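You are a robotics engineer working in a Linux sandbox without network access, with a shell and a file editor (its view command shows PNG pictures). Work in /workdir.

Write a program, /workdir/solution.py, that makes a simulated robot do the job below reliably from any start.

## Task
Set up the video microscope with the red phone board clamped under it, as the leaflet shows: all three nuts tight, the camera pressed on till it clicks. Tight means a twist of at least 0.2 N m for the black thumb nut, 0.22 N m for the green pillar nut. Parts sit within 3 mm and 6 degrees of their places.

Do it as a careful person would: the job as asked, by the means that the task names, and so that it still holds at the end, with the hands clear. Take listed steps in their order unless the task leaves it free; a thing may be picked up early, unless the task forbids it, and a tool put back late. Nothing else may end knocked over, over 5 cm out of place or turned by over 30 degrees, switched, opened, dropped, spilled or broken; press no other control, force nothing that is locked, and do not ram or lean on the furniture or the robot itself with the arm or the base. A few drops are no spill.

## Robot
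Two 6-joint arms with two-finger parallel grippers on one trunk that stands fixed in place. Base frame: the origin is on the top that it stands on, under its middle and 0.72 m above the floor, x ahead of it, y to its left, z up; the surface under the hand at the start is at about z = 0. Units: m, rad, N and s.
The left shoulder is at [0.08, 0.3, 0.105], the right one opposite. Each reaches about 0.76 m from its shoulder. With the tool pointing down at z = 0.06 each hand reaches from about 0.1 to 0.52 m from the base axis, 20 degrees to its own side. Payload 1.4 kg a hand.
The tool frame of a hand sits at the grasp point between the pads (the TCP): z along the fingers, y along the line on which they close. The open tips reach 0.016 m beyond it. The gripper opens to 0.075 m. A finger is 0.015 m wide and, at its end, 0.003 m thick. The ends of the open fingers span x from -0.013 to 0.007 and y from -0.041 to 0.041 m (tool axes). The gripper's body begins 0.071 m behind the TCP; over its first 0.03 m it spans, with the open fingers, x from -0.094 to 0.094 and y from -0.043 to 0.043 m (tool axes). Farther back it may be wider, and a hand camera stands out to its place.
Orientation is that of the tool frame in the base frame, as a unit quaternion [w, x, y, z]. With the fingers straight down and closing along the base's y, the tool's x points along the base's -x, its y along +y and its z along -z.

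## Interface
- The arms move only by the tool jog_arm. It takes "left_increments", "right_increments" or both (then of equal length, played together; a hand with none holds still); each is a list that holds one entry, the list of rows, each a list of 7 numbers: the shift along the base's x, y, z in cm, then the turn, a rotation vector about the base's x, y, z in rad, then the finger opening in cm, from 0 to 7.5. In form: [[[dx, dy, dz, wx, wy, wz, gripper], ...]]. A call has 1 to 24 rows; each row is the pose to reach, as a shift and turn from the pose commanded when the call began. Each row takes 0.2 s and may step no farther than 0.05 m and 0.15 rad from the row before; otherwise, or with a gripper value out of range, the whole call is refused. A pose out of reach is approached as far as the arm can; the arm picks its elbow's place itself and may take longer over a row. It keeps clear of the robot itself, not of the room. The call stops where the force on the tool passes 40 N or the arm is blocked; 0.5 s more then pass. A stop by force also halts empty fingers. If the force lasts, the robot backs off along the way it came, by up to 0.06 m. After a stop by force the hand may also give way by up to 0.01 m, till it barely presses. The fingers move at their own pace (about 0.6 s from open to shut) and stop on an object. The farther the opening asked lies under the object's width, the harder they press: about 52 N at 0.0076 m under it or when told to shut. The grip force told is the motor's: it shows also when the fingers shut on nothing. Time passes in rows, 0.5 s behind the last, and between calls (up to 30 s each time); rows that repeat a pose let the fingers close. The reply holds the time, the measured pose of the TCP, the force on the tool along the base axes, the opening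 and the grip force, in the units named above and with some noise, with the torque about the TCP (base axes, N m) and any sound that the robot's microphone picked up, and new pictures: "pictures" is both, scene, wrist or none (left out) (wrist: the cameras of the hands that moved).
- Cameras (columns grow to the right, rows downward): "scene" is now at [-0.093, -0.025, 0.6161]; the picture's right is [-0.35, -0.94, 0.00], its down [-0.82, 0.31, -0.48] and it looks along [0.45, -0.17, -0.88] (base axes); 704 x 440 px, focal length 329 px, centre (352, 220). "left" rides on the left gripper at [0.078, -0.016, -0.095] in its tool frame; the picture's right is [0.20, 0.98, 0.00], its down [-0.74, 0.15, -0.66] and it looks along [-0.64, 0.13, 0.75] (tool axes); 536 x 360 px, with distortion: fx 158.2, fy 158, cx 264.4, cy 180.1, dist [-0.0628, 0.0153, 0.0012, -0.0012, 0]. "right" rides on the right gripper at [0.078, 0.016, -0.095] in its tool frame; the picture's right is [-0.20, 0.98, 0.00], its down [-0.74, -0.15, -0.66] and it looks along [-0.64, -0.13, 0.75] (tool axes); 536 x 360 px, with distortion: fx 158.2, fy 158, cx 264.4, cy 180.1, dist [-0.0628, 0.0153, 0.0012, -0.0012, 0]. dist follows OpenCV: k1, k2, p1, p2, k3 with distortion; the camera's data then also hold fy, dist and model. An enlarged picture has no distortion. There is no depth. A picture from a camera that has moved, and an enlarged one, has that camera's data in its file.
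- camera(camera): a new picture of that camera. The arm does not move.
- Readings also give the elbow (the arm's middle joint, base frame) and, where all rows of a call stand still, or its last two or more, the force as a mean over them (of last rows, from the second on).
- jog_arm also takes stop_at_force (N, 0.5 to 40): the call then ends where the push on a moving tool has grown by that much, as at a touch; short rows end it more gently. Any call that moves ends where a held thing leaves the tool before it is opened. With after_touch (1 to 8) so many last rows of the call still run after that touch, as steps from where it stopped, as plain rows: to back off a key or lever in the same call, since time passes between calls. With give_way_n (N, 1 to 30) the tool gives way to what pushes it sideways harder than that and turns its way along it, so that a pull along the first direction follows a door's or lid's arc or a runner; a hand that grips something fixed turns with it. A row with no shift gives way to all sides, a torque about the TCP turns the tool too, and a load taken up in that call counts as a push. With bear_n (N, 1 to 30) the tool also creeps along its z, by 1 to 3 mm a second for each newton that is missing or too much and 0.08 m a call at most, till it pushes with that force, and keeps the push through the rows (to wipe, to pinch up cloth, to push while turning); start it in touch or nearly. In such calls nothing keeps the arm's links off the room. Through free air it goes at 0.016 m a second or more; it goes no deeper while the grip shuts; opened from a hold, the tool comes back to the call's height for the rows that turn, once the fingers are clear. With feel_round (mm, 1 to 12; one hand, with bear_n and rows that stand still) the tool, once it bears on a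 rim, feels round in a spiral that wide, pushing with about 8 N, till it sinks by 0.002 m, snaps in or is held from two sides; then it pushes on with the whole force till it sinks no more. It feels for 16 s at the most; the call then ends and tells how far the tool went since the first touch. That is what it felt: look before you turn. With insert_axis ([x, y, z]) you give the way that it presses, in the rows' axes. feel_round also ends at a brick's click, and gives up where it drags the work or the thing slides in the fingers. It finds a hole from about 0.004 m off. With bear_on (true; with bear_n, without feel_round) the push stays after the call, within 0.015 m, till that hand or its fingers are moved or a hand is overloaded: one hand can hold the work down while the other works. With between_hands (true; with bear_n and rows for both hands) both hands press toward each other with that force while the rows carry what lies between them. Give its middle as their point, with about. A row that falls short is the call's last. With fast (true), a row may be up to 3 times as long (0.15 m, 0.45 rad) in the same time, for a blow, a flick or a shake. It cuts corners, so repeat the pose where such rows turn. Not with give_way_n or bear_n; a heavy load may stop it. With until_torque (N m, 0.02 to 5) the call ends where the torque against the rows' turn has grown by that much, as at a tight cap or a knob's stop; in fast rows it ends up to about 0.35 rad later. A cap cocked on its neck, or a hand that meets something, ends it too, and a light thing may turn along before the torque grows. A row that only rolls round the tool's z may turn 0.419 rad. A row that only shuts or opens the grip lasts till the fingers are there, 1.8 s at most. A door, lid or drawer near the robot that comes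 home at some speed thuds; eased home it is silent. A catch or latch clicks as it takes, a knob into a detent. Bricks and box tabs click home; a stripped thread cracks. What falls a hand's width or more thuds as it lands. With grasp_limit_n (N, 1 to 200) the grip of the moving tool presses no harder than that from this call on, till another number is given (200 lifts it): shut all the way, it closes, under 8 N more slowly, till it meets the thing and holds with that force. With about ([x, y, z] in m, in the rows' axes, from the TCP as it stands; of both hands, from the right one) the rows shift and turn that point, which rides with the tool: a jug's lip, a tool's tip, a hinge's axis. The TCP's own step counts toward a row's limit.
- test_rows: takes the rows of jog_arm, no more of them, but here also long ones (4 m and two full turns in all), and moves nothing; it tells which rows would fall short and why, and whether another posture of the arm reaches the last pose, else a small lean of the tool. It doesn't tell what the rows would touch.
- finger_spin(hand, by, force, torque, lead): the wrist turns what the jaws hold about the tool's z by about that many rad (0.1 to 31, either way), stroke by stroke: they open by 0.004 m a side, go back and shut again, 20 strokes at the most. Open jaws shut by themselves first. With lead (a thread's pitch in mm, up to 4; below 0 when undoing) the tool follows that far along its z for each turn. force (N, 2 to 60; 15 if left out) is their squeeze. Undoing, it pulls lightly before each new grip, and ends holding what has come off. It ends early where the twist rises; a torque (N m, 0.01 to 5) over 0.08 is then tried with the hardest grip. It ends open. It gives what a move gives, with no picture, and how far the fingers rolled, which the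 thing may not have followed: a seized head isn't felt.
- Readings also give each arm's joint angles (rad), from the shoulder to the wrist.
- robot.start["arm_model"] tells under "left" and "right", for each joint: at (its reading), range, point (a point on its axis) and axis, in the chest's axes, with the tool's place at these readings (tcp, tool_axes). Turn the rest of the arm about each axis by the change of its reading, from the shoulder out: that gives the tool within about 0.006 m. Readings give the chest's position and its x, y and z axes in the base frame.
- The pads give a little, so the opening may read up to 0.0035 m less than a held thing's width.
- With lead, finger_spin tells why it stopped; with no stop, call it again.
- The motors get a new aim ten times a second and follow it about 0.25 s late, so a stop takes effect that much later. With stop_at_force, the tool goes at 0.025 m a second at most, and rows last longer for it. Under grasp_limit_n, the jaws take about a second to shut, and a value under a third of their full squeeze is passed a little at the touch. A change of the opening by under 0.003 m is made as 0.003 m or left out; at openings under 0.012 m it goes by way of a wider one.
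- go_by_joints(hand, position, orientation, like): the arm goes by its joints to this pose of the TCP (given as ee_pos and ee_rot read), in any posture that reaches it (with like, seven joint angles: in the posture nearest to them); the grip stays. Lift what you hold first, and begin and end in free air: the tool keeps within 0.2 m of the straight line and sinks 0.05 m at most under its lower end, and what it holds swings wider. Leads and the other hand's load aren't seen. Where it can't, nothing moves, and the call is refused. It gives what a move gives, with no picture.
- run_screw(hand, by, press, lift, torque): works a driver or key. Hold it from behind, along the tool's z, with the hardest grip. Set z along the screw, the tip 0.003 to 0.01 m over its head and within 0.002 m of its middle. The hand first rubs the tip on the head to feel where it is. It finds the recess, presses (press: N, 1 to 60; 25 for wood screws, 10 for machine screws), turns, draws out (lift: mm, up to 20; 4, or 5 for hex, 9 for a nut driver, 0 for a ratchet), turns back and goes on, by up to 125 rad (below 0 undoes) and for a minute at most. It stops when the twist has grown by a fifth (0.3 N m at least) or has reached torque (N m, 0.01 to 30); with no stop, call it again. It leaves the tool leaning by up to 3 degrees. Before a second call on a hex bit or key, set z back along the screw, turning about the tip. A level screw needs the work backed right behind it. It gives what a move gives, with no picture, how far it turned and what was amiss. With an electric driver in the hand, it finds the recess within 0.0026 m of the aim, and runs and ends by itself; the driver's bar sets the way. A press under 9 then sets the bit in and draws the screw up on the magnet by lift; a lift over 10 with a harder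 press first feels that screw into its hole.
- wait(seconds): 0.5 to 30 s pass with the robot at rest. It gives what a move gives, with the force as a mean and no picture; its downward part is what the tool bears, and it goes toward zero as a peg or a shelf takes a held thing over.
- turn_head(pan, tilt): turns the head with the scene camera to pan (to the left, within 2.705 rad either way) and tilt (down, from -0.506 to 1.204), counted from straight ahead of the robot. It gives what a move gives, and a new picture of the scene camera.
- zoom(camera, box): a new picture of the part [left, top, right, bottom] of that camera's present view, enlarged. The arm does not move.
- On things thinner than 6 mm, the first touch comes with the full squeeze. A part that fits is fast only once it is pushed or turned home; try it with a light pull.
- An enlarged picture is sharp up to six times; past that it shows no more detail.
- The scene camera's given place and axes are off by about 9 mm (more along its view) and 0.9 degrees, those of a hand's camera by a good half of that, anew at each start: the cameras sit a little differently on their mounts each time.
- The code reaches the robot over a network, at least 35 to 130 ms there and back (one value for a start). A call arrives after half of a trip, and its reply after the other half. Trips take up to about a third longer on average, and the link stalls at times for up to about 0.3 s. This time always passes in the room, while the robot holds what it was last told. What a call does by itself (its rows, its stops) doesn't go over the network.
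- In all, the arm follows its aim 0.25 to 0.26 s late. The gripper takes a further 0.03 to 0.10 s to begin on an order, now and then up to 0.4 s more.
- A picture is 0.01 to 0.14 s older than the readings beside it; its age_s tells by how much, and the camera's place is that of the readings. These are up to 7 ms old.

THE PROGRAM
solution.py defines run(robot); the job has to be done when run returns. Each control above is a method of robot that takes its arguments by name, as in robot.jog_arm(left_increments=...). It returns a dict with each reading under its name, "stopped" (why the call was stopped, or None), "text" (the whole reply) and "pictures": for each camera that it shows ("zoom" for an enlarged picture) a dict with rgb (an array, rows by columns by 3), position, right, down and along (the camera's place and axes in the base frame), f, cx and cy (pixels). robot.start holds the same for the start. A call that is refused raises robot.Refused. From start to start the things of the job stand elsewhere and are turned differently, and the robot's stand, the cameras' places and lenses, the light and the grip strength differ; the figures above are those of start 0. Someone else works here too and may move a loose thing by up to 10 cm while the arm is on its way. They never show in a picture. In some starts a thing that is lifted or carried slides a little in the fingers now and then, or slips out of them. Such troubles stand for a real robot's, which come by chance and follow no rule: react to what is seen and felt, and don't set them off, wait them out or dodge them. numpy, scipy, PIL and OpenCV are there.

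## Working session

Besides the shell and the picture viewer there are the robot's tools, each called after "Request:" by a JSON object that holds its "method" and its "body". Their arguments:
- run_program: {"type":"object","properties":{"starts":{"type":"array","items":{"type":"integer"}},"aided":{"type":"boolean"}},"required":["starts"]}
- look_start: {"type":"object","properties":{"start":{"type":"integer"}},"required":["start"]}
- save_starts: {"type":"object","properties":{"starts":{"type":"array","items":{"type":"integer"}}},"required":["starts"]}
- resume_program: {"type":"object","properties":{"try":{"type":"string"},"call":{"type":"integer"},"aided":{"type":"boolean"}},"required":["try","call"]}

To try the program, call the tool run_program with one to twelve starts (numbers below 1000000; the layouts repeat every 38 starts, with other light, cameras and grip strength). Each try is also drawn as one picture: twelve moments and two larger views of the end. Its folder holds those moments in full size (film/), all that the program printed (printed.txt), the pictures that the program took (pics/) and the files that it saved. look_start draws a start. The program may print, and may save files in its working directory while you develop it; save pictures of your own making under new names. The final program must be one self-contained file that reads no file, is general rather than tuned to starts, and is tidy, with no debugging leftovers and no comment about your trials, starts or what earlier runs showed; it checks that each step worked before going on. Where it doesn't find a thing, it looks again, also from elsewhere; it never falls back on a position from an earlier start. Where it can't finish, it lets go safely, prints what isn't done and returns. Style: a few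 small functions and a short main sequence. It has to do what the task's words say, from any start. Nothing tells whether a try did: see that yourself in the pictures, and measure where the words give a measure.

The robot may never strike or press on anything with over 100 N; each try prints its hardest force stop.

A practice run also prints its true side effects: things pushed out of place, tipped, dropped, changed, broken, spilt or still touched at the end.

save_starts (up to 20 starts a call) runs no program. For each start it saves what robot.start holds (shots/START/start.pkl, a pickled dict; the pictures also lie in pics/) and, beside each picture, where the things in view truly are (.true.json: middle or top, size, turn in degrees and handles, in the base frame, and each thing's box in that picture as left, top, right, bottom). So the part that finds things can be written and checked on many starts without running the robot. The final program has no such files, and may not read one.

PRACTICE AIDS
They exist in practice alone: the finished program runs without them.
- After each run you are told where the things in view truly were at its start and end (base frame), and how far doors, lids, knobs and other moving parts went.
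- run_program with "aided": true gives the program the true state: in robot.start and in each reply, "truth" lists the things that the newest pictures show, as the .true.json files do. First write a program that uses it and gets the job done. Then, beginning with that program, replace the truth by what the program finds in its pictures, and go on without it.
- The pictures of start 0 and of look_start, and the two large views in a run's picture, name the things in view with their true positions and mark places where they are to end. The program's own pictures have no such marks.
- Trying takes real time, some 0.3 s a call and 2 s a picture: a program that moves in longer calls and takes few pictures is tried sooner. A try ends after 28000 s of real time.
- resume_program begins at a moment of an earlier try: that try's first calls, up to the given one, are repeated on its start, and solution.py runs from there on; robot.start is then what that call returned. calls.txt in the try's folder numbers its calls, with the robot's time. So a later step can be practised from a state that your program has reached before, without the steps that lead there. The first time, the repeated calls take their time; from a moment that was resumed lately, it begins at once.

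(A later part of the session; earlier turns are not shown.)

```bash
cd /workdir; cat dev/src/70_plan.py dev/src/80_survey.py
```

```text
# ---------------------------------------------------------------- choosing a hand and a grasp

TILTS = np.radians([-30, -20, -10, 0, 10, 20, 30, 40, 50, 60])
PAD = np.array([(x, 0, z) for x in np.linspace(-7, 7, 8) for z in np.linspace(-8, TIP, 17)])
STANDOFF = 32.0                                   # how far the hand stays back before and after a grasp


@dataclass(frozen=True)
class Pinch:
    """Where a part can be held: between faces that far apart across a level direction, with the tips down to low."""
    width: float
    low: float
    high: float
    across: float = 0.0
    at: tuple = (0.0, 0.0)
    cost: float = 0.0
    squeeze: float = FULL_SQUEEZE

    def tool(self, side, tilt):
        """The tool's pose in the part's frame; its fingers lean by tilt about the line on which they close."""
        R = rz(self.across + side * PI / 2) @ ry(PI - tilt)
        pad = PAD @ R.T
        bottom = pad[:, 2].min()
        middle = pad[pad[:, 2] - bottom < self.high - self.low].mean(0)
        return pose((self.at[0] - middle[0], self.at[1] - middle[1], self.low - bottom), R)


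@dataclass
class Seat:
    """Where a part belongs on a host. It first meets its guide entry mm higher, and may be let go below let_go mm."""
    host: Thing
    local: np.ndarray
    entry: float
    let_go: float = 0.0
    twist: float = 0.0
    click: bool = False

    @property
    def T(self):
        return self.local if self.host is None else self.host.T @ self.local


class Part(Thing):
    def __init__(self, belief, name, shape, symmetry, pinches, seat, rest=0.0):
        super().__init__(belief, name, shape, symmetry, rest)
        self.pinches, self.seat, self.loose = pinches, seat, bool(seat.twist or seat.click)
        self.plan, self.failed, self.origin = None, [], None

    @property
    def miss(self):
        """Its offset from its seat."""
        return self.T[:3, 3] - self.seat.T[:3, 3]

    @property
    def engaged(self):
        """Whether it is well on its guide."""
        return norm(self.miss[:2]) < 5 and -5 < self.miss[2] < self.seat.entry - 3


@dataclass
class Plan:
    arm: Arm
    pinch: Pinch
    grasp: np.ndarray                             # the tool's pose in the part's frame
    cost: float
    pick_turn: np.ndarray = None                  # which of the part's like sides faces the hand, where it lies
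    seat_turn: np.ndarray = None                  # and on its seat
    drop: float = 0.0                             # how far above the seat the hand has to let go
    sweep: float = 0.0                            # how far it can turn a nut clockwise from there
    stopover: np.ndarray = None                   # where on the table the part is to go instead

    def like(self, other):
        return self.arm is other.arm and self.pinch is other.pinch and norm(gap(self.grasp, other.grasp)[3:]) < 0.2


def backed(T, distance):
    return T @ pose((0, 0, -distance))


def strain(bench, arm, poses, opening, without=()):
    """A cost for taking the tool through these poses; infinite if it can't be done."""
    path = [arm.solve(T) for T in poses]
    if any(q is None for q in path):
        return np.inf
    room = bench.clearance(arm, [ik(arm.hand, lifted(T, 2.0)) if T[2, 3] < 60 else q for T, q in zip(poses, path)], opening, without=without).min()
    leeway, stretch = min(arm.leeway(q) for q in path), min(q[2] for q in path)
    if room < 0.5:
        return np.inf
    return max(0, 1 - room / 6) + max(0, 1 - leeway / 0.15) + max(0, 0.9 - stretch) + 0.2 * abs(path[0][4]) + 0.05 * abs(path[0][5])


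def pick_cost(bench, part, T, plan, without=()):
    tool = T @ plan.grasp
    poses = [tool, backed(tool, STANDOFF / 2), backed(tool, STANDOFF), lifted(tool, STANDOFF)]
    return strain(bench, plan.arm, poses, plan.pinch.width + 13, without)


def seat_cost(bench, part, seat, T, plan):
    """A cost for setting the part down at T from above, and the height at which it has to be let go."""
    tool, opening = T @ plan.grasp, plan.pinch.width + 8
    entering = strain(bench, plan.arm, [lifted(tool, seat.entry + rise) for rise in (0, 14)], opening, [part])
    for drop in np.arange(0, seat.let_go + 0.1, 12) if entering < np.inf else ():
        low = lifted(tool, drop)
        cost = strain(bench, plan.arm, [low, backed(low, STANDOFF), lifted(tool, (drop + seat.entry) / 2)], opening, [part])
        if cost < np.inf:
            return max(entering, cost) + 0.012 * drop, drop
    return np.inf, 0.0


def grasps(bench, part, tilts):
    """Ways to hold the part; upright ones are liked better, and those that went wrong before less."""
    plans = [Plan(arm, pinch, pinch.tool(side, tilt), pinch.cost + (0.5 * tilt if tilt > 0 else -2 * tilt))
             for arm, pinch, side, tilt in product(bench.arms, part.pinches, (1, -1)[:1 + part.symmetry % 2], tilts)]
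    return [replace(plan, cost=plan.cost + 0.6 * sum(map(plan.like, part.failed))) for plan in plans]


def seatings(bench, part, seat):
    """All ways to hold the part that let a hand set it on that seat, the best first."""
    plans = []
    for plan in grasps(bench, part, TILTS):
        costs, drops = np.array([seat_cost(bench, part, seat, seat.T @ turn, plan) for turn in part.turns()]).T
        best, cost = costs.argmin(), costs.min()
        if seat.twist:
            cost, best, steps = min((costs[np.arange(k - n, k + 1)].mean() + 4 / n, k, n) for k in range(ROUND) for n in range(2, 9))
            plan.sweep = steps * 2 * PI / ROUND
        plan.seat_turn, plan.drop = part.turns()[best], drops[best]
        plan.cost += cost
        if cost < np.inf:
            plans.append(plan)
    return sorted(plans, key=lambda plan: plan.cost)


def best_pick(bench, part, plans):
    """The best of these plans for the part as it lies, or None."""
    best = None
    for plan in plans:
        if best and plan.cost > best.cost:
            break
        for turn in part.turns():
            cost = plan.cost + pick_cost(bench, part, part.T @ turn, plan)
            if cost < (best.cost if best else np.inf):
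                best = replace(plan, cost=cost, pick_turn=turn)
    return best


def free_spots(bench, part):
    """Poses for the part on open table, the handiest first."""
    grid = np.array([(x, y, 10.0) for x in range(140, 520, 20) for y in range(-420, 421, 20)])
    room = bench.clutter.distance(grid)
    for shape, T in bench.scene(part) + [arm.bodies(PARKED)[-1] for arm in bench.arms] + [MAST]:
        room = np.minimum(room, shape.distance(apply(inv(T), grid)))
    room -= norm((part.shape.hi - part.shape.lo)[:2]) / 2
    merit, places = np.minimum(room, 45) - 0.06 * np.linalg.norm(grid - (280, 0, 0), axis=1), []
    for k in np.argsort(-merit):
        if room[k] > 10 and all(norm(grid[k] - place) > 70 for place in places):
            places.append(grid[k])
    turns = np.arange(0, 2 * PI / part.symmetry - 0.01, PI / 6)
    return [pose((x, y, 0), rz(turn)) @ pose(-part.shape.middle * (1, 1, 0)) for x, y, _ in places[:14] for turn in turns]


def setting_down(bench, part, T, plans):
    """The best of these plans for setting the part down at T."""
    return min((replace(plan, cost=plan.cost + pick_cost(bench, part, T @ turn, plan, [part]), seat_turn=turn)
                for plan in plans for turn in part.turns()[::max(part.symmetry // 8, 1)]), key=lambda plan: plan.cost)


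def stopover(bench, part, plans, most):
    """A plan to move the part to where one of these plans can take it on, all for less than most; or None."""
    firsts = [best_pick(bench, part, [plan]) for plan in grasps(bench, part, TILTS[3:8:2])]
    firsts, best = sorted(filter(None, firsts), key=lambda plan: plan.cost)[:6], None
    plans = [plan for arm in bench.arms for plan in [p for p in plans if p.arm is arm][:3]]
    for T in free_spots(bench, part) if firsts else ():
        onward = setting_down(bench, part, T, plans).cost
        if onward < most:
            first = setting_down(bench, part, T, firsts)
            if onward + first.cost / 4 < most:
                most, best = onward + first.cost / 4, replace(first, stopover=T)
    return best


def choose(bench, part):
    """How to take the part and where to: to its seat or, if it lies badly for that, to a better place first."""
    plans = seatings(bench, part, part.seat)
    if not plans:
        raise Trouble(f'no hand can reach the place of the {part.name}')
    if part.loose and part.engaged:
        return replace(plans[0], pick_turn=pose(R=rz(yaw_of(part.seat.T @ plans[0].seat_turn) - yaw_of(part.T))))
    direct = best_pick(bench, part, plans)
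    cost = direct.cost if direct else np.inf
    detour = stopover(bench, part, plans, cost - 1.2) if cost > plans[0].cost + 1.6 and part.shape is not BOARD else None
    if not (direct or detour):
        raise Trouble(f'no hand can take the {part.name} as it lies')
    return detour or direct


def kit(bench):
    """The parts in the order of the leaflet."""
    def part(name, shape, symmetry, pinches, host, place, entry, let_go=0.0, turn=0.0, rest=0.0, **fastening):
        seat = Seat(host, pose(place, rz(turn)), entry, let_go, **fastening)
        return bench.add(Part(bench.belief, name, shape, symmetry, pinches, seat, rest))

    def on_pillar(name, shape, symmetry, pinches, z):
        return part(name, shape, symmetry, pinches, stand, (PILLAR_X, 0, z), PILLAR_TOP - z, max(150 - z, 0))

    def by_ring(width, high):
        return [Pinch(width, 2, high, across, (-PILLAR_X, 0), 1.2) for across in np.radians([45, 67, 90, 113, 135])]

    stand = bench.stand
    cradle = part('teal cradle', CRADLE, 2, [Pinch(56, 0.6, 5, squeeze=9)], stand, (0, 0, 16), 5)
    part('red phone board', BOARD, 1, [Pinch(40, -1.5, 1.7)], cradle, (0, 0, 5), 2, rest=8)
    sides = ('left', STUD_Y, 0), ('right', -STUD_Y, PI)
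    for side, y, turn in sides:
        part(f'{side} gold clamp', CLAMP, 1, [Pinch(20, 1, 8), Pinch(49, 2, 8, PI / 2, (0, -0.5), 0.3)], stand, (0, y, 22.6), STUD_TOP - 22.6, turn=turn)
    for side, y, _ in sides:
        part(f'{side} thumb nut', THUMB_NUT, ROUND, [Pinch(26.2, 5, 15)], stand, (0, y, 30.6), STUD_TOP - 30.6, twist=0.2)
    on_pillar('long spacer', LONG_SPACER, 4, [Pinch(30, 37, 55), Pinch(30, 10, 55)], 16)
    on_pillar('ring lamp', LAMP, 1, [Pinch(30, 4, 22, PI / 2), *by_ring(58, 16)], 71)
    on_pillar('orange spacer', SHORT_SPACER, 4, [Pinch(30, 3, 20)], 93)
    focus = on_pillar('focus arm', FOCUS_ARM, 1, [Pinch(30, 22, 40, PI / 2, (3, 0)), *by_ring(52, 18)], 113)
    bracket = on_pillar('monitor bracket', BRACKET, 1, [Pinch(30, 2, 24), Pinch(20.8, 2, 24, 0, (0, -45), 0.4)], 153)
    part('washer', WASHER, ROUND, [Pinch(32, 0.4, 5)], stand, (PILLAR_X, 0, 177), PILLAR_TOP - 177)
    part('green nut', PILLAR_NUT, ROUND, [Pinch(34.2, 5, 15)], stand, (PILLAR_X, 0, 182), PILLAR_TOP - 182, twist=0.22)
    lens = part('zoom lens', LENS, ROUND, [Pinch(44, 44, 66)], focus, (-PILLAR_X, 0, -17), 35)
    part('blue camera', CAMERA, ROUND, [Pinch(44, 8, 36)], lens, (0, 0, 75.5), 10.5, click=True)
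    part('monitor', MONITOR, 1, [Pinch(14, low, 78, 0, (0, y), 0.004 * abs(y)) for low in (55, 24) for y in (0, 35, -35)],
         bracket, (0, -84.3, 5), 19, rest=4)
    return bench.things[1:]


# ---------------------------------------------------------------- getting to know the bench

SURE, DOUBTFUL = 0.42, 0.2                        # merits of a sighting


def rise(arm):
    """Takes a hand from where it starts up and back over its own foot."""
    (x, y, _), path, T = arm.T[:3, 3], [], arm.T
    for height, tilt in ((135, 0.05), (175, 0.2), (220, 0.38), (290, 0.65)):
        start, T = T, pose((x, y, height), ry(PI - tilt))
        path += arm.along(T, start=start)
    arm.send(path)
    arm.swing(PARKED)


def mark(thing, surveys):
    for survey in surveys:
        survey.camera.recall(survey.view)
        survey.explain(thing.shape, thing.T)


def sight(bench, thing, survey):
    """The best fit of the thing in a wide view, as it would lie on the table, with its merit."""
    survey.camera.recall(survey.view)
    return *survey.find(thing.shape, pose((0, 0, thing.rest)), thing.symmetry, bench.scene(thing) + survey.bodies), survey


def adopt(bench, thing, fit, survey):
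    """Takes the thing to be where the fit says; if it is new, it and its holder are entered in the first surveys."""
    survey.camera.recall(survey.view)
    thing.put(None, pose((*fit.T[:2, 3], thing.rest), rz(yaw_of(fit.T))), ON_TABLE)
    thing.found = bench.learn(survey.camera, thing, fit)
    if not thing.mapped:
        for other in bench.surveys:
            other.camera.recall(other.view)
            if other is not survey and survey in bench.surveys:
                bench.see(other.view, other.camera, thing, least=0.6)
        thing.mapped = True
        mark(thing, bench.surveys)
        if thing.rest:
            holder = bench.add(Thing(bench.belief, 'holder', HOLDER if thing.shape is MONITOR else BLOCK, 2))
            holder.put(thing, lifted(thing.T, -thing.rest), spread(0.5, 0.005))
            holder.attach(None)
            holder.found = True
            mark(holder, bench.surveys)


def survey_table(bench):
    """Looks for the stand and all parts, the coloured and the large ones first, and maps what else stands about."""
    bench.surveys = [Survey(bench.head, bench.head.mosaic(pan, TABLE_GRID), bench.robot_bodies()) for pan in (0.5, -0.6)]
    for thing in sorted(bench.things, key=lambda t: (t is not bench.stand, np.ptp(t.shape.solids[0].colour) < 60, -t.shape.radius)):
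        merit, *find = max((sight(bench, thing, survey) for survey in bench.surveys), key=lambda find: find[0])
        if merit > SURE:
            adopt(bench, thing, *find)
    bench.clutter = Clutter(bench.surveys)


def see_fingers(bench, arm):
    """Learns how the hand's camera sits from a picture of the fingers."""
    jaws = bench.jaws
    jaws.shape = fingers(round(arm.width, 1))
    jaws.put(arm, arm.T, spread(0.1, 0.001))
    return bench.see(arm.camera.zoom(jaws.corners[jaws.shape.corners[:, 2] > -50]), arm.camera, jaws, least=0.35, others=[])


def outlooks(bench, arm, point):
    """Joint angles, all in free air, at which the hand's camera has the point before it; the nearest first."""
    choices = []
    for q in bench.chance.uniform((-1.7, -0.5, 0.6, -0.2, -0.6, -1.2), (1.7, 1.0, 2.2, 1.3, 0.6, 1.2), (6000, 6)):
        T = fk(arm.hand, q)
        x, y, z = apply(inv(T @ arm.camera.local), point)
        if 110 < T[2, 3] < 260 and T[2, 2] < -0.5 and abs(x) < 0.7 * z and abs(y) < 0.45 * z and arm.nimble(q):
            choices.append((norm((x, y, z)), q))
    choices = [q for _, q in sorted(choices, key=lambda choice: choice[0])[:150]]
    return [q for q in choices if bench.clearance(arm, [q], WIDE_OPEN)[0] > 38][:40]


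def calibrate(bench):
    """Learns where the hands and cameras truly are, from unlike views of the stand and of the fingers."""
    bench.look(bench.head, [bench.stand])
    for arm in bench.arms:
        see_fingers(bench, arm)
        choices, visited = outlooks(bench, arm, bench.stand.middle), []
        for _ in choices[:4]:
            visited.append(max(choices, key=lambda q: min((norm(q - other) for other in visited), default=0)))
            bench.travel(arm, visited[-1])
            bench.look(arm.camera, [bench.stand])
            see_fingers(bench, arm)
    bench.clutter = Clutter(bench.surveys)


def in_sight(bench, arm, q, points):
    """Which of the points nothing hides from the hand's camera at those joint angles."""
    eye = (fk(arm.hand, q) @ arm.camera.local)[:3, 3]
    return cast(bench.scene() + arm.bodies(q)[:2], eye, unit(points - eye))[0] > np.linalg.norm(points - eye, axis=1)


def peer(bench, interest):
    """A hand's view of the patch of table that is of most interest; what it shows is of no more interest after."""
    near = np.linalg.norm(TABLE_GRID[interest > 0, None] - TABLE_GRID[interest > 0], axis=2) < 70
    rows = np.flatnonzero(interest)[near[np.argmax(near @ interest[interest > 0])]]
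    points, options = TABLE_GRID[rows] + 5 * UP, []
    for arm in bench.arms:
        for q in outlooks(bench, arm, points.mean(0)):
            shown = in_sight(bench, arm, q, points)
            options.append((shown @ interest[rows] / (300 + norm(fk(arm.hand, q)[:3, 3] - points.mean(0))), arm, q, shown))
    interest[rows] /= 2
    if options:
        _, arm, q, shown = max(options, key=lambda option: option[0])
        interest[rows[shown]] = 0
        arm.opening = WIDE_OPEN
        bench.travel(arm, q)
        yield Survey(arm.camera, arm.camera.zoom(points, 50), bench.robot_bodies())


def wide_views(bench, place, interest):
    """Ever more views of the table: round that place, then all over, then into the places that stay of interest."""
    head, way = bench.head, place - bench.head.T[:3, 3]
    near = TABLE_GRID[np.linalg.norm((TABLE_GRID - place)[:, :2], axis=1) < 150]
    for arm in bench.arms:
        if len(near) and arm.T[2, 3] < 300:
            yield Survey(arm.camera, arm.camera.zoom(near), bench.robot_bodies())
        bench.park(arm)
    for pan, points in ((math.atan2(way[1], way[0]), near), (0.7, TABLE_GRID), (-0.8, TABLE_GRID)):
        yield Survey(head, head.mosaic(pan, points), bench.robot_bodies())
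    for _ in range(10):
        if interest.any():
            yield from peer(bench, interest)


def find_again(bench, thing):
    """Searches for a thing that was hidden, moved or dropped. What is hidden or doubtful gets a closer look."""
    place = thing.middle if thing.mapped else np.mean([other.middle for other in bench.things if other.found], 0)
    nearness = 1 / (1 + (np.linalg.norm((TABLE_GRID - place)[:, :2], axis=1) / (120 if thing.mapped else 400)) ** 2)
    vacant = np.min([shape.distance(apply(inv(T), TABLE_GRID + 3 * UP)) for shape, T in bench.scene() + bench.robot_bodies()], 0) > 8
    interest = nearness * vacant * (bench.clutter.distance(TABLE_GRID + 100 * UP) > 15) * (TABLE_GRID[:, 0] > 0)
    doubtful = np.zeros(len(TABLE_GRID), bool)
    for survey in wide_views(bench, place, interest):
        for other in bench.things:
            if other.found:
                mark(other, [survey])
        merit, fit, _ = sight(bench, thing, survey)
        if merit > SURE:
            adopt(bench, thing, fit, survey)
            bench.clutter = Clutter(bench.surveys)
            return
        if survey.camera is bench.head:
            pixels = survey.view.project(TABLE_GRID)
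            interest *= doubtful | ~survey.view.inside(pixels) | survey.lookup(survey.covered | survey.robot, pixels)
            if merit > DOUBTFUL:
                there = np.linalg.norm((TABLE_GRID - apply(fit.T, thing.shape.middle))[:, :2], axis=1) < 35
                doubtful, interest[there] = doubtful | there, 8 * merit * nearness[there]
    raise Trouble(f'the {thing.name} is not to be found')
```

```bash
cd /workdir; cat dev/src/85_skills.py dev/src/90_main.py
```

```text
# ---------------------------------------------------------------- picking and placing

THREAD = 6.5                                      # how high over its seat a nut meets the thread
TAPS = 24                                         # how often a part that catches is tried again
NUDGED = spread((12, 12, 0.3), (0.003, 0.003, 0.2))


def in_hand(part, slide):
    """The doubt about a held part that may have slid that far between the fingers."""
    carry = lever(part.local[:3, 3])
    return carry @ spread((slide, 0.2, slide), (0.006, 0.025 * slide, 0.006)) @ carry.T


def over(part, goal, height):
    """The tool's pose that holds the part that high over its goal."""
    return lifted(goal, height) @ inv(part.local)


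def look_at_held(bench, part, camera, marks=(), points=None):
    return bench.look(camera, [*marks, part], in_hand(part, 8.0), points)


def take_hold(part, plan):
    """Shuts the fingers on the part, which centres it between them."""
    arm = plan.arm
    arm.grip(0, plan.pinch.squeeze)
    if abs(arm.width + 1.5 - plan.pinch.width) > 3.5:
        raise Trouble(f'the fingers did not shut on the {part.name}')
    x, _, z, _, pitch, _ = gap(pose(), inv(part.T @ plan.grasp) @ arm.T)
    part.put(arm, arm.T @ inv(plan.grasp @ pose((x, 0, z), ry(pitch))), spread(0, 0))
    part.loosen(in_hand(part, 0.8))
    arm.held, arm.held_width, arm.clicked = part, arm.width, False


def fetch(bench, part, plan):
    """Goes to the part, makes sure of it from close by, and takes hold of it."""
    arm = plan.arm
    part.local = part.local @ plan.pick_turn
    part.origin = part.T
    arm.opening = min(plan.pinch.width + 13, WIDE_OPEN)
    bench.travel(arm, ik(arm.hand, backed(part.T @ plan.grasp, STANDOFF)))
    for distance in (14, 0):
        part.loosen(spread((1, 1, 0), (0, 0, 0.02)))
        part.found = bool(bench.look(arm.camera, [part], NUDGED))
        if not part.found or norm(gap(part.origin @ plan.grasp, part.T @ plan.grasp)[:3]) > 12:
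            raise Trouble(f'the {part.name} is not where it was')
        arm.settle(backed(part.T @ plan.grasp, distance), np.array([1.5, 1.5, 0.8]) + distance)
    part.origin = part.T
    take_hold(part, plan)


def lift(bench, part):
    """Raises the held part clear of the table, or of its guide, and looks how it hangs."""
    arm, by_seat = part.parent, norm(part.miss[:2]) < 8
    rise = part.seat.entry + 14 - part.miss[2] if by_seat else STANDOFF + part.rest - part.T[2, 3]
    while rise > 0 and arm.solve(lifted(arm.aimed, rise)) is None:
        rise -= 2
    arm.line(lifted(arm.aimed, max(rise, 0)), 8.0)
    part.loosen(in_hand(part, 0.8))
    for camera in (arm.camera, bench.head):
        look_at_held(bench, part, camera)


def watch(bench, part):
    """Looks at the held part and what it is to go on, from the hand and from the head."""
    spot, arm = part.seat.T[:3, 3] + UP * part.seat.entry, part.parent
    marks = [t for t in bench.things if t is bench.stand or t.seated and t.shape.distance(apply(inv(t.T), spot[None]))[0] < 45]
    bench.stand.loosen(spread((0.1, 0.1, 0), (0, 0, 0.001)))
    bench.look(arm.camera, [bench.stand])
    part.loosen(in_hand(part, 0.8))
    near = np.r_[part.corners, spot + np.array([(x, y, -min(spot[2] - 10, 45)) for x in (-20, 20) for y in (-20, 20)])]
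    for camera in (arm.camera, bench.head):
        look_at_held(bench, part, camera, marks, near)


def allow_for_slide(bench, part, plan):
    """Makes sure that the hand has room at the seat with the part as it now hangs."""
    actual = replace(plan, grasp=inv(part.local))
    if norm(gap(plan.grasp, actual.grasp) * (1, 1, 1, 50, 50, 50)) > 6:
        cost, plan.drop = seat_cost(bench, part, part.seat, part.seat.T @ plan.seat_turn, actual)
        if cost == np.inf:
            raise Trouble(f'the {part.name} has slid too far in the fingers')


def carry(bench, part, plan):
    """Brings the held part close over its seat."""
    arm, seat = plan.arm, part.seat
    allow_for_slide(bench, part, plan)
    stops = [ik(arm.hand, over(part, seat.T @ plan.seat_turn, seat.entry + rise)) for rise in (26, 20, 14, 8)]
    stops = [q for q in stops if q is not None and arm.nimble(q)]
    if not stops:
        raise Trouble(f'the {part.name} cannot be held over its place')
    bench.travel(arm, stops[0])
    watch(bench, part)
    allow_for_slide(bench, part, plan)
    arm.settle(over(part, seat.T @ plan.seat_turn, seat.entry + 6), 1.5)
    watch(bench, part)


def sink(part, goal, level, end):
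    """Lets the part down from 4 mm over level, in short steps at first; gives its height when it has arrived or caught."""
    arm, aim = part.parent, level + 4
    trim = np.zeros(3)
    while True:
        miss = gap(goal, part.T)
        if miss[2] < end or miss[2] > aim + 3.3:
            return miss[2]
        if miss[2] > level > part.seat.entry - 3:
            trim[:2] -= 0.4 * miss[:2]
        aim = aim - 1.5 if miss[2] > level - 3 else miss[2] - 15
        arm.line(over(part, pose(trim) @ goal, max(aim, end - 6)), 2.5)


def lower(bench, part, plan):
    """Lets the part down onto its seat. Where it catches, it is raised and tried again close by."""
    arm, seat, level = plan.arm, part.seat, part.seat.entry
    for tap in range(TAPS):
        tips = apply(inv(part.local), fingers(round(arm.width)).corners)[:, 2].min()
        end = THREAD if seat.twist else 3.0 if seat.click else max(plan.drop, -tips)
        end += np.clip(0.4 * (seat.entry - end), 0.8, 2.5)
        stray = 0.27 * math.sqrt(tap)
        goal = pose(stray * rz(2.4 * tap)[:, 0]) @ seat.T @ plan.seat_turn @ pose(R=rz(stray * math.sin(1.7 * tap) / 70))
        arm.settle(over(part, goal, level + 4), np.array([1.2, 1.2, 2.0]) if level > seat.entry - 3 else 9)
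        if tap % 3 == 1:
            watch(bench, part)
        height = sink(part, goal, level, end)
        if height < end:
            return arm.line(over(part, goal, end - (2 if plan.drop else 5)), 2.5)
        level = min(height + 0.5, seat.entry + 2)
    raise Trouble(f'the {part.name} does not go down')


def screw_down(part, plan):
    """Turns a nut clockwise, stroke by stroke, till two strokes running have ended against its twist."""
    arm, goal, tight = plan.arm, part.seat.T @ plan.seat_turn, 0
    shares = np.linspace(0, 1, int(plan.sweep / 0.13) + 2)
    arc = [ik(arm.hand, lifted(goal, THREAD / 2 + 1 - 2 * share) @ pose(R=rz(-plan.sweep * share)) @ plan.grasp) for share in shares]
    for _ in range(int(2.5 * THREAD * 2 * PI / plan.sweep)):
        arm.opening = plan.pinch.width + 9
        reached = np.argmin([norm(q - arm.q) for q in arc])
        arm.send([arm.target, *joint_steps(arm.hand, arm.q, arc[reached], 10.0, 0.1)[1:-1], *arc[reached::-1]])
        arm.opening = 0
        try:
            arm.send([arm.target, *arc[1:]], until_torque=part.seat.twist + 0.1)
            tight = 0
        except Stopped as stop:
            tight = tight + 1 if 'torque' in str(stop) else 0
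        part.put(arm, lifted(goal, THREAD / 2), spread(1.0, 0.01))
        if tight == 2:
            part.loose = False
            return
    raise Trouble(f'the {part.name} does not come tight')


def press_on(part, plan):
    """Pushes the part straight down, harder and harder, till it clicks."""
    arm, goal = plan.arm, part.seat.T @ plan.seat_turn
    for force in range(4, 39, 2):
        T = over(part, goal, part.miss[2])
        arm.send(joint_steps(arm.hand, arm.target, arm.pushing(T, part.middle, force), 8.0, 0.05)[1:])
        if arm.clicked:
            return
    raise Trouble(f'the {part.name} does not click')


def let_go(part, host):
    """Opens the fingers and draws them back."""
    arm = part.parent
    arm.relax()
    arm.held = None
    part.attach(host)
    part.loose &= not (part.seat.click and arm.clicked)
    arm.grip(part.plan.pinch.width + 8)
    arm.line(backed(arm.aimed, STANDOFF), 8.0)


def touchdown(bench, part, plan):
    """The tool's pose at which the part as it now hangs meets the table at its stopover, level if that can be done."""
    goal = plan.stopover @ plan.seat_turn
    level = pick_cost(bench, part, goal, replace(plan, grasp=inv(part.local)), [part]) < np.inf
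    tool = goal @ (inv(part.local) if level else plan.grasp)
    return lifted(tool, goal[2, 3] - apply(tool @ part.local, part.shape.corners)[:, 2].min())


def set_down(bench, part, plan):
    """Carries the held part to its stopover and leaves it there."""
    arm = plan.arm
    bench.travel(arm, ik(arm.hand, lifted(touchdown(bench, part, plan), STANDOFF)))
    look_at_held(bench, part, arm.camera)
    tool = touchdown(bench, part, plan)
    arm.line(lifted(tool, 6), 8.0)
    arm.line(lifted(tool, -5), 2.5)
    part.rest = plan.stopover[2, 3]
    let_go(part, None)
    part.put(None, pose((*part.T[:2, 3], part.rest), rz(yaw_of(part.T))), spread((2, 2, 0.1), (0.001, 0.001, 0.04)))


def vantages(bench, arm, point):
    """Leaves the hand where it is, then takes it out of the way, then to other places from which it sees the point."""
    yield
    bench.park(arm)
    yield
    for q in outlooks(bench, arm, point)[:9:4]:
        bench.travel(arm, q)
        yield


def check(bench, part):
    """Looks whether the part sits on its seat, from elsewhere too if it does not show at once."""
    seat, plan = part.seat, part.plan
    part.put(seat.host, lifted(seat.T @ plan.seat_turn, plan.drop / 3), spread((0.6, 0.6, 1 + plan.drop / 3), 0.015))
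    slack, part.found = spread((2, 2, 1 + seat.entry / 3), 0.05), True
    for _ in vantages(bench, plan.arm, part.middle):
        if [camera for camera in (plan.arm.camera, bench.head) if part in bench.look(camera, [seat.host, part], slack)]:
            miss = gap(seat.T @ plan.seat_turn, part.T)
            part.loose |= bool(seat.twist) and miss[2] > 2.5
            part.seated = norm(miss[:3]) < 2.5 and norm(miss[3:]) < 0.08 and not part.loose
            return
    part.found = False


# ---------------------------------------------------------------- the job

def deliver(bench, part, plan):
    """Brings the held part to its seat, fastens it and lets go."""
    if not (part.loose and part.engaged):
        lift(bench, part)
        carry(bench, part, plan)
        lower(bench, part, plan)
    if part.seat.twist:
        screw_down(part, plan)
    if part.seat.click:
        press_on(part, plan)
    let_go(part, part.seat.host)
    check(bench, part)


def advance(bench, part):
    """Takes the part to its seat or, if it lies badly for that, to a handier place."""
    if not part.found:
        find_again(bench, part)
    part.plan = plan = choose(bench, part)
    fetch(bench, part, plan)
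    if plan.stopover is None:
        deliver(bench, part, plan)
    else:
        lift(bench, part)
        set_down(bench, part, plan)


def withdraw(bench, arm):
    """Raises an empty hand over the loose things, as far as there is room."""
    path, room = [], min(bench.clearance(arm, [arm.q], arm.width)[0], 10) - 1
    for rise in np.arange(10, 125 - arm.T[2, 3], 10):
        q = arm.solve(lifted(arm.aimed, rise))
        if q is None or bench.clearance(arm, [q], arm.width)[0] < room:
            break
        path.append(q)
    arm.send(path)


def recover(bench, part):
    """Frees the hand after something went wrong."""
    plan, arm = part.plan, part.plan.arm
    if arm.held and part.engaged:
        let_go(part, part.seat.host)
        check(bench, part)
    elif arm.held:
        lift(bench, part)
        spots = [part.origin] if part.shape is BOARD else free_spots(bench, part)
        set_down(bench, part, min((replace(setting_down(bench, part, T, [plan]), stopover=T) for T in spots), key=lambda p: p.cost))
    else:
        arm.grip(min(plan.pinch.width + 13, WIDE_OPEN))
        if norm(part.miss[:2]) < 15:
            check(bench, part)
        elif not part.found:
            withdraw(bench, arm)


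def install(bench, part):
    """Brings one part to its seat, beginning anew whenever something goes wrong."""
    troubled = False
    for _ in range(9):
        try:
            if troubled and part.plan:
                recover(bench, part)
            if not part.seated:
                advance(bench, part)
            troubled = False
        except Trouble as trouble:
            print(f'{trouble}; trying again')
            troubled = True
            part.failed += [part.plan] if part.plan else []
        if part.seated:
            return
    raise Trouble(f'the {part.name} could not be put in its place')


def finish(bench):
    """Lays down what is still held and takes both hands clear."""
    for arm in bench.arms:
        try:
            if arm.held:
                recover(bench, arm.held)
            bench.park(arm)
        except Trouble as trouble:
            print(f'The {arm.hand} hand is not clear: {trouble}')


def run(robot):
    bench = Bench(robot)
    parts = kit(bench)
    try:
        for arm in bench.arms:
            rise(arm)
        survey_table(bench)
        if not bench.stand.found:
            find_again(bench, bench.stand)
        calibrate(bench)
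        for part in parts:
            install(bench, part)
    except Trouble as trouble:
        print(f'Stopped: {trouble}. Not in place:', ', '.join(part.name for part in parts if not part.seated))
    finish(bench)
```

```bash
cd /workdir; cat dev/exp/dbg.py dev/exp/main1.py dev/go.py dev/log.sh dev/t_plan.py dev/t_why.py dev/build.py
```

```text
# ---- development instrumentation
import re, pickle, time, base64, zlib, traceback, sys
np.set_printoptions(precision=2,suppress=True,linewidth=200)
class D: fits=[]; calls=0; log=open('dbg.txt','w'); n=0; pics=True; truth={}; t=0; bench=None; last=None
def L(*a): D.log.write(f'[{D.calls} {D.t:.0f}s] '+' '.join(map(str,a))+'\n'); D.log.flush()
class Spy:
    def __init__(s,r): s.__dict__['r']=r
    def __getattr__(s,k):
        f=getattr(s.r,k)
        if not callable(f) or k=='Refused': return f
        def g(**kw):
            o=f(**kw); D.calls+=1; D.t=o.get('time',D.t)
            if k!='zoom': D.last=o
            for t in o.get('truth',[]):
                c=1000*np.array(t['centre']); old=D.truth.setdefault(t['name'],[])
                if old and min(norm(c-u) for u in old)>12 and not any(a.held and key_of(a.held)==TRUTH.get(t['name'],[0])[0] for a in (D.bench.arms if D.bench else [])): L('MOVED',t['name'],c.round(),t['foot_top_z'])
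                if not old or min(norm(c-u) for u in old)>12: old.append(c)
            if k!='zoom':
                odd=[l for l in o['text'].split('\n') if l.strip() and not re.match(r'(left|right)_(ee_pos|ee_rot|ft_force|torque|width|grasp_force|joint angles|elbow|mean force)|chest|head|time|stops so far|truth|taken|(left|right) joints allow',l)]
                if odd: L('TEXT',k,odd)
            return o
        return g
def overlay(view,items,others=()):
    im=np.clip(view.rgb,0,255).astype('u1')[:,:,::-1].copy()
    for k,(shape,T) in enumerate(items):
        e=Edges(view,shape,T,[it for j,it in enumerate(items) if j!=k]+list(others))
        if len(e.local)==0: continue
        px,off,w=e.peaks(T,5); good=(w*np.exp(-0.5*(off/1.3)**2)).max(1)>0.3
        for u,g in zip(px,good): cv2.circle(im,(int(round(u[0])),int(round(u[1]))),1,(0,255,0) if g else (0,0,255),-1)
    return im
def fmt(g): return '('+' '.join(f'{v:.1f}' for v in g[:3])+' | '+' '.join(f'{math.degrees(v):.1f}' for v in g[3:])+')'
_locate=locate
def locate(view,shape,T,cov,others):
    f=_locate(view,shape,T,cov,others); D.fits.append((f,T,cov,others)); del D.fits[:-2]; return f
_see=Bench.see
_learn=Bench.learn
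def learn(self,camera,thing,fit): D.used=fit; return _learn(self,camera,thing,fit)
Bench.learn=learn
def see(self,view,camera,thing,*a,**k):
    D.fits=[]; D.used=None
    ok=_see(self,view,camera,thing,*a,**k); far=len(D.fits)>1 and D.used is D.fits[1][0]; f,T,cov,others=D.fits[far]; D.n+=1
    if far: L(f'FAR #{D.n}',camera.name[0],thing.name,f'{D.fits[0][0].score:.2f}/{D.fits[0][0].count} -> {f.score:.2f}/{f.count}',fmt(gap(T,f.T)))
    L(f'see#{D.n} {camera.name[0]} {thing.name}: {"ok" if ok else "NO"} sc {f.score:.2f} n {f.count} moved',fmt(gap(T,f.T)),'sd',fmt(np.sqrt(np.diag(cov))),f'px/mm {view.scale(thing.middle):.1f}')
    if ok and camera.name and thing.name!='fingers' and view.rgb.shape[1]<1000:
        nm=lambda sh: next((k for k,v in SHAPES.items() if v is sh),None) or ('fingers',sh.solids[0].corners[:,1].min()*2-6,1.5)
        with open('obs.pkl','ab') as fo: pickle.dump(dict(n=D.n,name=thing.name,shape=nm(thing.shape),cam=camera.name,jpg=cv2.imencode('.jpg',np.clip(view.rgb,0,255).astype('u1'),[1,95])[1],f=view.f,centre=view.centre,C=view.T,T=f.T,cov=cov,others=[(nm(sh),U) for sh,U in others]),fo)
    if D.pics:
        im=overlay(view,[(thing.shape,f.T)],others); cv2.putText(im,f'{D.n} {thing.name} {f.score:.2f}',(4,16),0,0.55,(255,0,255),2); cv2.imwrite(f's{D.n:04d}.jpg',im,[1,85])
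    return ok
Bench.see=see
_find=Survey.find
def find(self,*a,**k):
    m,f=_find(self,*a,**k); L(f'  find merit {m:.2f}',f.T[:3,3].round() if f else None); return m,f
Survey.find=find
TRUTH={'teal board cradle':('cradle',90,(0,0)),'red phone board':('board',90,(0,0)),'gold board clamp':('clamp',-90,(0,-0.5)),'black thumb nut':('thumb',0,(0,0)),'green pillar nut':('green',0,(0,0)),
'thick silver washer':('washer',0,(0,0)),'long black spacer':('long',0,(0,0)),'short orange spacer':('orange',0,(0,0)),'white ring lamp':('lamp',90,(-48.5,0)),'grey focus arm':('focus',90,(-47,0)),
'black monitor bracket':('bracket',90,(0,-64)),'black zoom lens':('lens',0,(0,0)),'blue microscope camera':('camera',0,(0,0)),'small white monitor':('monitor',90,(0,0))}
def truth_pose(t):
    n,dy,m=TRUTH[t['name']]; R=rz(math.radians(t['yaw']+dy)); p=1000*np.array(t['centre'],float); p[2]=1000*t['foot_top_z'][0]
    return n,pose(p-R@[m[0],m[1],0],R)
def key_of(p): return next((k for k in ('holder','cradle','board','clamp','thumb','green','washer','long','orange','lamp','focus','bracket','lens','camera','monitor') if k in p.name),'')
def compare(bench,things):
    tr=[truth_pose(t) for t in bench.robot.camera(camera='scene').get('truth',[]) if t['name'] in TRUTH]
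    for p in things:
        c=[T for n,T in tr if n==key_of(p)]
        if c:
            T=min(c,key=lambda T:norm(T[:3,3]-p.T[:3,3])); e=gap(T,p.T); s=2*PI/p.symmetry; e[5]=(yaw_of(p.T)-yaw_of(T)+s/2)%s-s/2; e[3:5]=0
            L('TRUTH',p.name,'at',T[:3,3].round(),'err',fmt(e))
SHAPES={k:v for k,v in globals().items() if isinstance(v,Shape)}
def save(name,state):
    import io
    class P(pickle.Pickler):
        def persistent_id(s,o):
            if isinstance(o,Spy): return 'robot'
            if isinstance(o,Shape): return next((k for k,v in SHAPES.items() if v is o),'STAND')
            if isinstance(o,dict) and hasattr(o.get('rgb'),'shape'): return ('lens',{k:(v if k!='rgb' else v.shape) for k,v in o.items()})
            if isinstance(o,Survey): return ('none',)
            if isinstance(o,Clutter): return ('clutter',o.height.astype('u1'))
            if type(o).__module__==Bench.__module__ and False: return None
            if isinstance(o,type) and o.__module__==Bench.__module__: return ('class',o.__name__)
    f=io.BytesIO(); P(f,2).dump(state); open(f'ck_{name}_{D.calls}.z','wb').write(zlib.compress(f.getvalue())); L('CHECKPOINT',name,D.calls)
def restore(robot,blob):
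    import io
    cache={}
    class U(pickle.Unpickler):
        def persistent_load(s,i):
            if i=='robot': return robot
            if isinstance(i,str): return SHAPES[i]
            if i[0]=='none': return None
            if i[0]=='class': return globals()[i[1]]
            if i[0]=='lens': return dict(i[1],rgb=np.zeros(i[1]['rgb'],'u1'))
            c=Clutter.__new__(Clutter); c.set_heights(i[1].astype(int)); return c
    bench,stand,parts=U(io.BytesIO(zlib.decompress(base64.b64decode(blob)))).load()
    class B:
        belief=Belief(); things=[]
        def add(s,t): s.things.append(t); return t
    b=B(); b.stand=b.add(Thing(b.belief,'stand',STAND)); bench.stand=stand
    for t in bench.things: t.__dict__.setdefault('seated',False)
    for p,n in zip(parts,kit(b)):
        host=p.seat.host; p.pinches=n.pinches; p.plan=None; p.failed=[]; p.seat=replace(n.seat,host=host)
        for k,v in n.__dict__.items(): p.__dict__.setdefault(k,v)
    bench.surveys=[]; keep=bench.clutter; Clutter.__init__=lambda s,_: s.set_heights(keep.height)
    return bench,stand,parts
def errs(bench):
    for a in bench.arms: L(a.hand,'joint err mrad',(a.errors[:6]*1000).round(),'sd',(1000*np.sqrt(np.diag(bench.belief.P)[a.slot][:6])).round(),'cam',a.camera.local[:3,3])
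    L('head',fmt(gap(np.eye(4),bench.head.local)))

_read=Arm.read
def read(s,r):
    _read(s,r); s.force=np.array(r.get(s.hand+'_mean force',r[s.hand+'_ft_force'])); s.torque=np.array(r[s.hand+'_torque']); s.squeeze=r[s.hand+'_grasp_force']
Arm.read=read
_settle=Arm.settle
def settle(self,T,*a,**k):
    n=D.calls; _settle(self,T,*a,**k); L('  settle',self.hand[0],D.calls-n,'calls, miss',fmt(gap(T,self.T)),'F',self.force,'sag',(1000*self.sag).round() if self.sag.any() else '')
Arm.settle=settle
_grip=Arm.grip
def grip(self,*a,**k):
    _grip(self,*a,**k); L('  grip',a,f'width {self.width:.1f} squeeze {self.squeeze}')
Arm.grip=grip
def plan_str(part,pl): return f"{pl.arm.hand} pinch {part.pinches.index(pl.pinch)} tilt {math.degrees(math.asin(-pl.grasp[2,0])):.0f} drop {pl.drop:.0f} sweep {math.degrees(pl.sweep):.0f} cost {pl.cost:.1f}"
def snap(bench,name,pts,cam=None):
    v=(cam or bench.head).zoom(pts,15); cv2.imwrite(name+'.jpg',np.clip(v.rgb,0,255).astype('u1')[:,:,::-1])
_Survey=Survey.__init__; VIEWS=[]
def _init(s,camera,view,bodies):
    _Survey(s,camera,view,bodies); b=D.bench
    if b is None or not hasattr(b.robot,'camera'): return
    VIEWS.append(dict(cam=camera.name,rgb=cv2.imencode('.jpg',np.clip(view.rgb,0,255).astype('u1')[:,:,::-1],[1,97])[1],f=view.f,centre=view.centre,T=view.told,q=[a.q for a in b.arms],truth=b.robot.camera(camera=camera.name).get('truth',[])))
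    pickle.dump(VIEWS,open('views.pkl','wb'))
Survey.__init__=_init
L('WALL',time.strftime('%H:%M:%S'))
def _trace(name,method):
    f=globals()[name]
    def g(*a,**k):
        part=next(x for x in a if isinstance(x,Part)); arm=part.parent; _s=getattr(arm,method); n=D.calls
        def send(*b,**kk):
            try: _s(*b,**kk)
            finally:
                e=gap(part.seat.T,part.T); e[5]=0; e[3:5]=np.cross(UP,part.T[:3,2])[:2]
                if name!='screw_down' or arm.opening==0: L(f'    {name}: off',fmt(e),'aim',gap(arm.T,arm.aimed)[:3].round(1),'F',arm.force,'T',arm.torque if name!='sink' else '',f'w {arm.width:.1f}')
        setattr(arm,method,send)
        try: r=f(*a,**k); L('  ',name.upper(),f'{r:.1f}' if r else '',D.calls-n); return r
        finally: delattr(arm,method)
    globals()[name]=g
_trace('sink','line'); _trace('screw_down','send'); _trace('press_on','send')
_choose=choose
def choose(bench,part):
    t=time.process_time(); plan=_choose(bench,part); L('=====',part.name,plan_str(part,plan),'' if plan.stopover is None else f'STOPOVER {plan.stopover[:2,3]}','from',part.T[:3,3].round(),f'cpu {time.process_time()-t:.0f}'); return plan
_lift=lift
def lift(bench,part): _lift(bench,part); L('in hand',fmt(gap(inv(part.plan.grasp),part.local)))
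_find_again=find_again
def find_again(bench,thing):
    L('SEARCH',thing.name); n=len(VIEWS); _find_again(bench,thing); L('FOUND',thing.name,thing.T[:3,3].round(),'views',len(VIEWS)-n)
def truth_of(bench,part,cam):
    return [t for t in (bench.robot.camera(camera=cam).get('truth',[]) if TRUE else []) if TRUTH.get(t['name'],[0])[0]==key_of(part) and norm(1000*np.array(t['centre'])[:2]-part.middle[:2])<25]
_check=check
def check(bench,part):
    _check(bench,part); L('RESULT',part.name,part.seated,fmt(gap(part.seat.T@part.plan.seat_turn,part.T)),*[f"TRUE {(1000*np.array(t['foot_top_z'])).round()}" for t in truth_of(bench,part,part.plan.arm.hand)])
def print(*a):
    L('TROUBLE',*a,'in',[f.name for f in traceback.extract_tb(sys.exc_info()[2]) if f.name not in ('g','install','advance')]); D.troubles+=1
    if D.troubles>TROUBLES: raise RuntimeError('too many troubles')
D.troubles=0; TRUE=True; TROUBLES=12; TODO=range(16)
def run(robot):
    robot=Spy(robot)
    try:
        if BLOB: bench,stand,parts=restore(robot,BLOB); D.calls=CALL; D.bench=bench
        else:
            D.bench=bench=Bench(robot); parts=kit(bench); stand=bench.stand
            for a in bench.arms: rise(a)
            survey_table(bench); L('MISSING',[t.name for t in bench.things if not t.found])
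            if not stand.found: find_again(bench,stand)
            calibrate(bench); L('STAND',stand.T[:2,3].round(),round(math.degrees(yaw_of(stand.T))))
        for k,part in enumerate(parts):
            if part.seated or k not in TODO: continue
            save(str(k),(bench,stand,parts)); install(bench,part)
        save('end',(bench,stand,parts)); finish(bench)
        L('DONE',f'cpu {time.process_time():.0f}',time.strftime('%H:%M:%S'))
    except Exception: L('FAILED',traceback.format_exc()); sys.stdout.write(traceback.format_exc()[-150:])
"""go.py MAIN 'python settings' [checkpoint file]"""
import sys,base64,subprocess,re
t='BLOB=None\n'
if len(sys.argv)>3: t=f"BLOB={base64.b64encode(open(sys.argv[3],'rb').read())!r}\nCALL={re.findall(r'_(\d+)\.z',sys.argv[3])[0]}\n"
open('/tmp/cfg.py','w').write(t+sys.argv[2]+'\n')
open('/tmp/main.py','w').write(open(f'/workdir/dev/exp/{sys.argv[1]}.py').read().replace('exec(MAIN1)',open('/workdir/dev/exp/main1.py').read()))
subprocess.run(['python3','/workdir/dev/build.py','/workdir/dev/exp/dbg.py','/tmp/main.py','/tmp/cfg.py'])
#!/bin/bash
# log.sh [RUN] : short log of the newest (or given) run
r=${1:-$(ls -d /workdir/runs/*_start* | tail -1)}; echo $r
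awk '/=====/{f=1} f' $r/dbg.txt | grep -v -e ': ok sc' -e settle | cut -c1-${W:-200}
# offline kinematic dry run: t_plan.py N...  (views from runs/035_startN or the newest run of that start; cached in dev/cache)
import sys; ARGS=sys.argv[1:]; __name__='x'
exec(open('/workdir/dev/t_find.py').read())
def state(n):
    f=f'/workdir/dev/cache/{n}.z'
    if not os.path.exists(f):
        b,parts,truth=offline(os.path.dirname(sorted(glob.glob(f'runs/*_start{n}/views.pkl'))[-1])); survey_table(b); del b.head.mosaic
        for p in parts:
            c=[T for k,T in truth if k==key_of(p)]
            if p.found and c:
                T=min(c,key=lambda T:norm(T[:3,3]-p.T[:3,3])); b.belief.observe(p.slope()[:2],np.eye(2)/2,(T[:2,3]-p.T[:2,3])/2)
        shift=np.zeros(3)
        import json
        for fn in glob.glob(f'/workdir/shots/{n}/pics/*.true.json'): truth+=[truth_pose(t) for t in json.load(open(fn))['things'] if t['name'] in TRUTH]
        for p in parts:
            c=[T for k,T in truth if k==key_of(p) and not any(q.found and key_of(q)==k and norm(q.T[:3,3]-T[:3,3])<35 for q in parts)]
            if not p.found and c: p.put(None,pose(shift)@c[0],spread(1,0.01)); p.found=p.mapped=True; mark(p,b.surveys)
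        b.clutter=Clutter(b.surveys); b.robot=None
        for x in (*b.arms,b.head,*[a.camera for a in b.arms]): x.robot=None
        os.chdir('/tmp'); save('c',(b,b.stand,parts)); os.chdir('/workdir'); os.system(f'mv /tmp/ck_c_0.z {f}')
    r=Rob(); r.start=pickle.load(open('/workdir/shots/0/start.pkl','rb')); init=Clutter.__init__
    b,_,parts=restore(r,base64.b64encode(open(f,'rb').read())); Clutter.__init__=init
    for a in b.arms: a.reading=a.aim=PARKED.copy(); a.errors[:]=0
    return b,parts
def dry():
    global sink,screw_down,press_on,print,choose
    def send(s,path,**k):
        for a,c in zip([s.target]+list(path),path):
            g=gap(fk(s.hand,a),fk(s.hand,c))
            if norm(g[:3])>50 or norm(g[3:])>0.15: OUT.append(f'!ROW({norm(g[:3]):.0f},{norm(g[3:]):.2f})')
        if len(path): s.reading=s.aim=path[-1]-s.offset
        D.rows+=len(path)+3; s.width=s.opening or s.width; s.clicked=True
    def grip(s,o,*a): s.opening=o; s.width=o or D.part.plan.pinch.width-1.5
    Arm.send,Arm.grip,Arm.settle=send,grip,_settle; Bench.look=lambda s,c,things,*a:things
    def sink(part,goal,level,end): part.parent.line(over(part,goal,end-1)); return end-1
    def screw_down(part,plan): part.loose=False
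    def print(*a): OUT.append('!'+str(a[0])[:60])
    _c=choose
    def choose(b,p):
        D.part=p; pl=_c(b,p); OUT.append(f"{key_of(p)[:4]} {pl.arm.hand[0]}{p.pinches.index(pl.pinch)} t{math.degrees(math.asin(-pl.grasp[2,0])):.0f}"+(f' d{pl.drop:.0f}' if pl.drop else '')+(f' s{math.degrees(pl.sweep):.0f}' if pl.sweep else '')+(f' c{pl.cost:.1f}' if pl.cost>1.5 else '')+(' VIA' if pl.stopover is not None else '')); return pl
    def check(b,p): p.put(p.seat.host,p.seat.T@p.plan.seat_turn,spread(.3,.003)); p.seated=p.found=True
    globals()['check']=check
if ARGS:
    S=[(n,state(n)) for n in ARGS]; dry(); import builtins
    for n,(b,parts) in S:
        OUT=[]; t0=time.time(); D.rows=0
        for p in parts:
            try:
                if not p.found: OUT.append(key_of(p)+' unknown'); raise Trouble('')
                install(b,p)
            except Trouble: p.put(p.seat.host,p.seat.T,spread(.3,.003)); p.seated=p.found=True; [setattr(a,'held',None) for a in b.arms]
        out=[o for k,o in enumerate(OUT) if o not in OUT[max(k-2,0):k]]
        builtins.print(n,b.stand.T[:2,3].round(),f'{math.degrees(yaw_of(b.stand.T)):.0f}deg {time.time()-t0:.0f}s rows {D.rows}:',', '.join(out),flush=True)
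# why can't part K of start N be taken: t_why.py N:K ...
import sys; A=sys.argv[1:]; sys.argv=['x']
exec(open('/workdir/dev/t_plan.py').read())
from collections import Counter
def blame(b,arm,path,opening,without=()):
    balls=np.array([arm.balls(q,opening) for q in path]); r=balls[...,3]+np.minimum(.3*balls[...,3],5); P=balls[...,:3].reshape(-1,3); r=r.ravel()
    o={'table':P[:,2]+6-r,'clutter':b.clutter.distance(P)+6-r,'foot':arm.bodies(PARKED)[-1][0].distance(apply(inv(arm.bodies(PARKED)[-1][1]),P))-r-6,'mast':MAST[0].distance(apply(inv(MAST[1]),P))-r-6}
    for t in b.things:
        if t.found and t not in without: o[key_of(t) or t.name]=np.minimum(o.get(key_of(t),99),t.shape.distance(apply(inv(t.T),P))-r)
    k=min(o,key=lambda k:o[k].min()); return k,o[k].min(),'ball%d'%(o[k].argmin()%balls.shape[1]),o[k].argmin()//balls.shape[1]
def top(b,p,R=170):
    c=p.middle; g=np.stack(np.meshgrid(np.linspace(R,-R,340),np.linspace(R,-R,340),indexing='ij'),-1)+c[:2]; P=np.c_[g.reshape(-1,2),np.zeros(340*340)]
    eye=np.r_[c[:2],20000]; _,col,own=cast(b.scene()+[a.bodies(PARKED)[-1] for a in b.arms]+[MAST],eye,unit(P-eye)); h=b.clutter.height[tuple(np.round((P-Clutter.CORNER)/10).astype(int)[:,:2].T)]
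    col[h>0]=0.5*col[h>0]+0.5*np.c_[np.minimum(100+h*19,255),0*h,0*h][h>0]; im=col.reshape(340,340,3)[:,:,::-1].astype('u1').copy(); return im
ims=[]
for a in A:
    n,k=a.split(':'); b,parts=state(n); p=parts[int(k)]
    for q in parts[:int(k)]: q.put(q.seat.host,q.seat.T,spread(.3,.003)); q.seated=q.found=True
    res=[]; 
    for pl in grasps(b,p,TILTS):
        for turn in p.turns():
            tool=p.T@turn@pl.grasp; poses=[tool,backed(tool,16),backed(tool,32),lifted(tool,32)]; path=[pl.arm.solve(T) for T in poses]
            if any(q is None for q in path): continue
            path=[ik(pl.arm.hand,lifted(T,2.)) for T in poses]
            res.append((b.clearance(pl.arm,path,pl.pinch.width+13).min(),plan_str(p,pl)[:24],blame(b,pl.arm,path,pl.pinch.width+13)))
    res.sort(key=lambda r:-r[0]); print(a,p.name,p.T[:2,3].round(),round(math.degrees(yaw_of(p.T))),'reachable',len(res),'seatings',sorted({plan_str(p,pl)[:24].replace(' pinch ','').replace(' tilt ','/').split()[0] for pl in seatings(b,p,p.seat)})[:14])
    for r in res[:2]: print('    %.1f'%r[0],r[1],r[2][0],'%.1f'%r[2][1],*r[2][2:])
    im=top(b,p); cv2.putText(im,a,(4,16),0,0.6,(255,255,255),2); ims.append(im)
while len(ims)%4: ims.append(ims[0]*0)
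cv2.imwrite('m.png',np.vstack([np.hstack(ims[k:k+4]) for k in range(0,len(ims),4)]))
"""build.py [experiment.py ...]: solution.py = dev/src/*.py (+ experiment files, which may redefine run)"""
import glob, sys
text=''.join(open(f).read() for f in sorted(glob.glob('/workdir/dev/src/*.py'))).rstrip()+'\n'
for f in sys.argv[1:]: text+='\n\n'+open(f).read()
compile(text,'solution.py','exec'); open('/workdir/solution.py','w').write(text); print(len(text.split('\n')),'lines')
```

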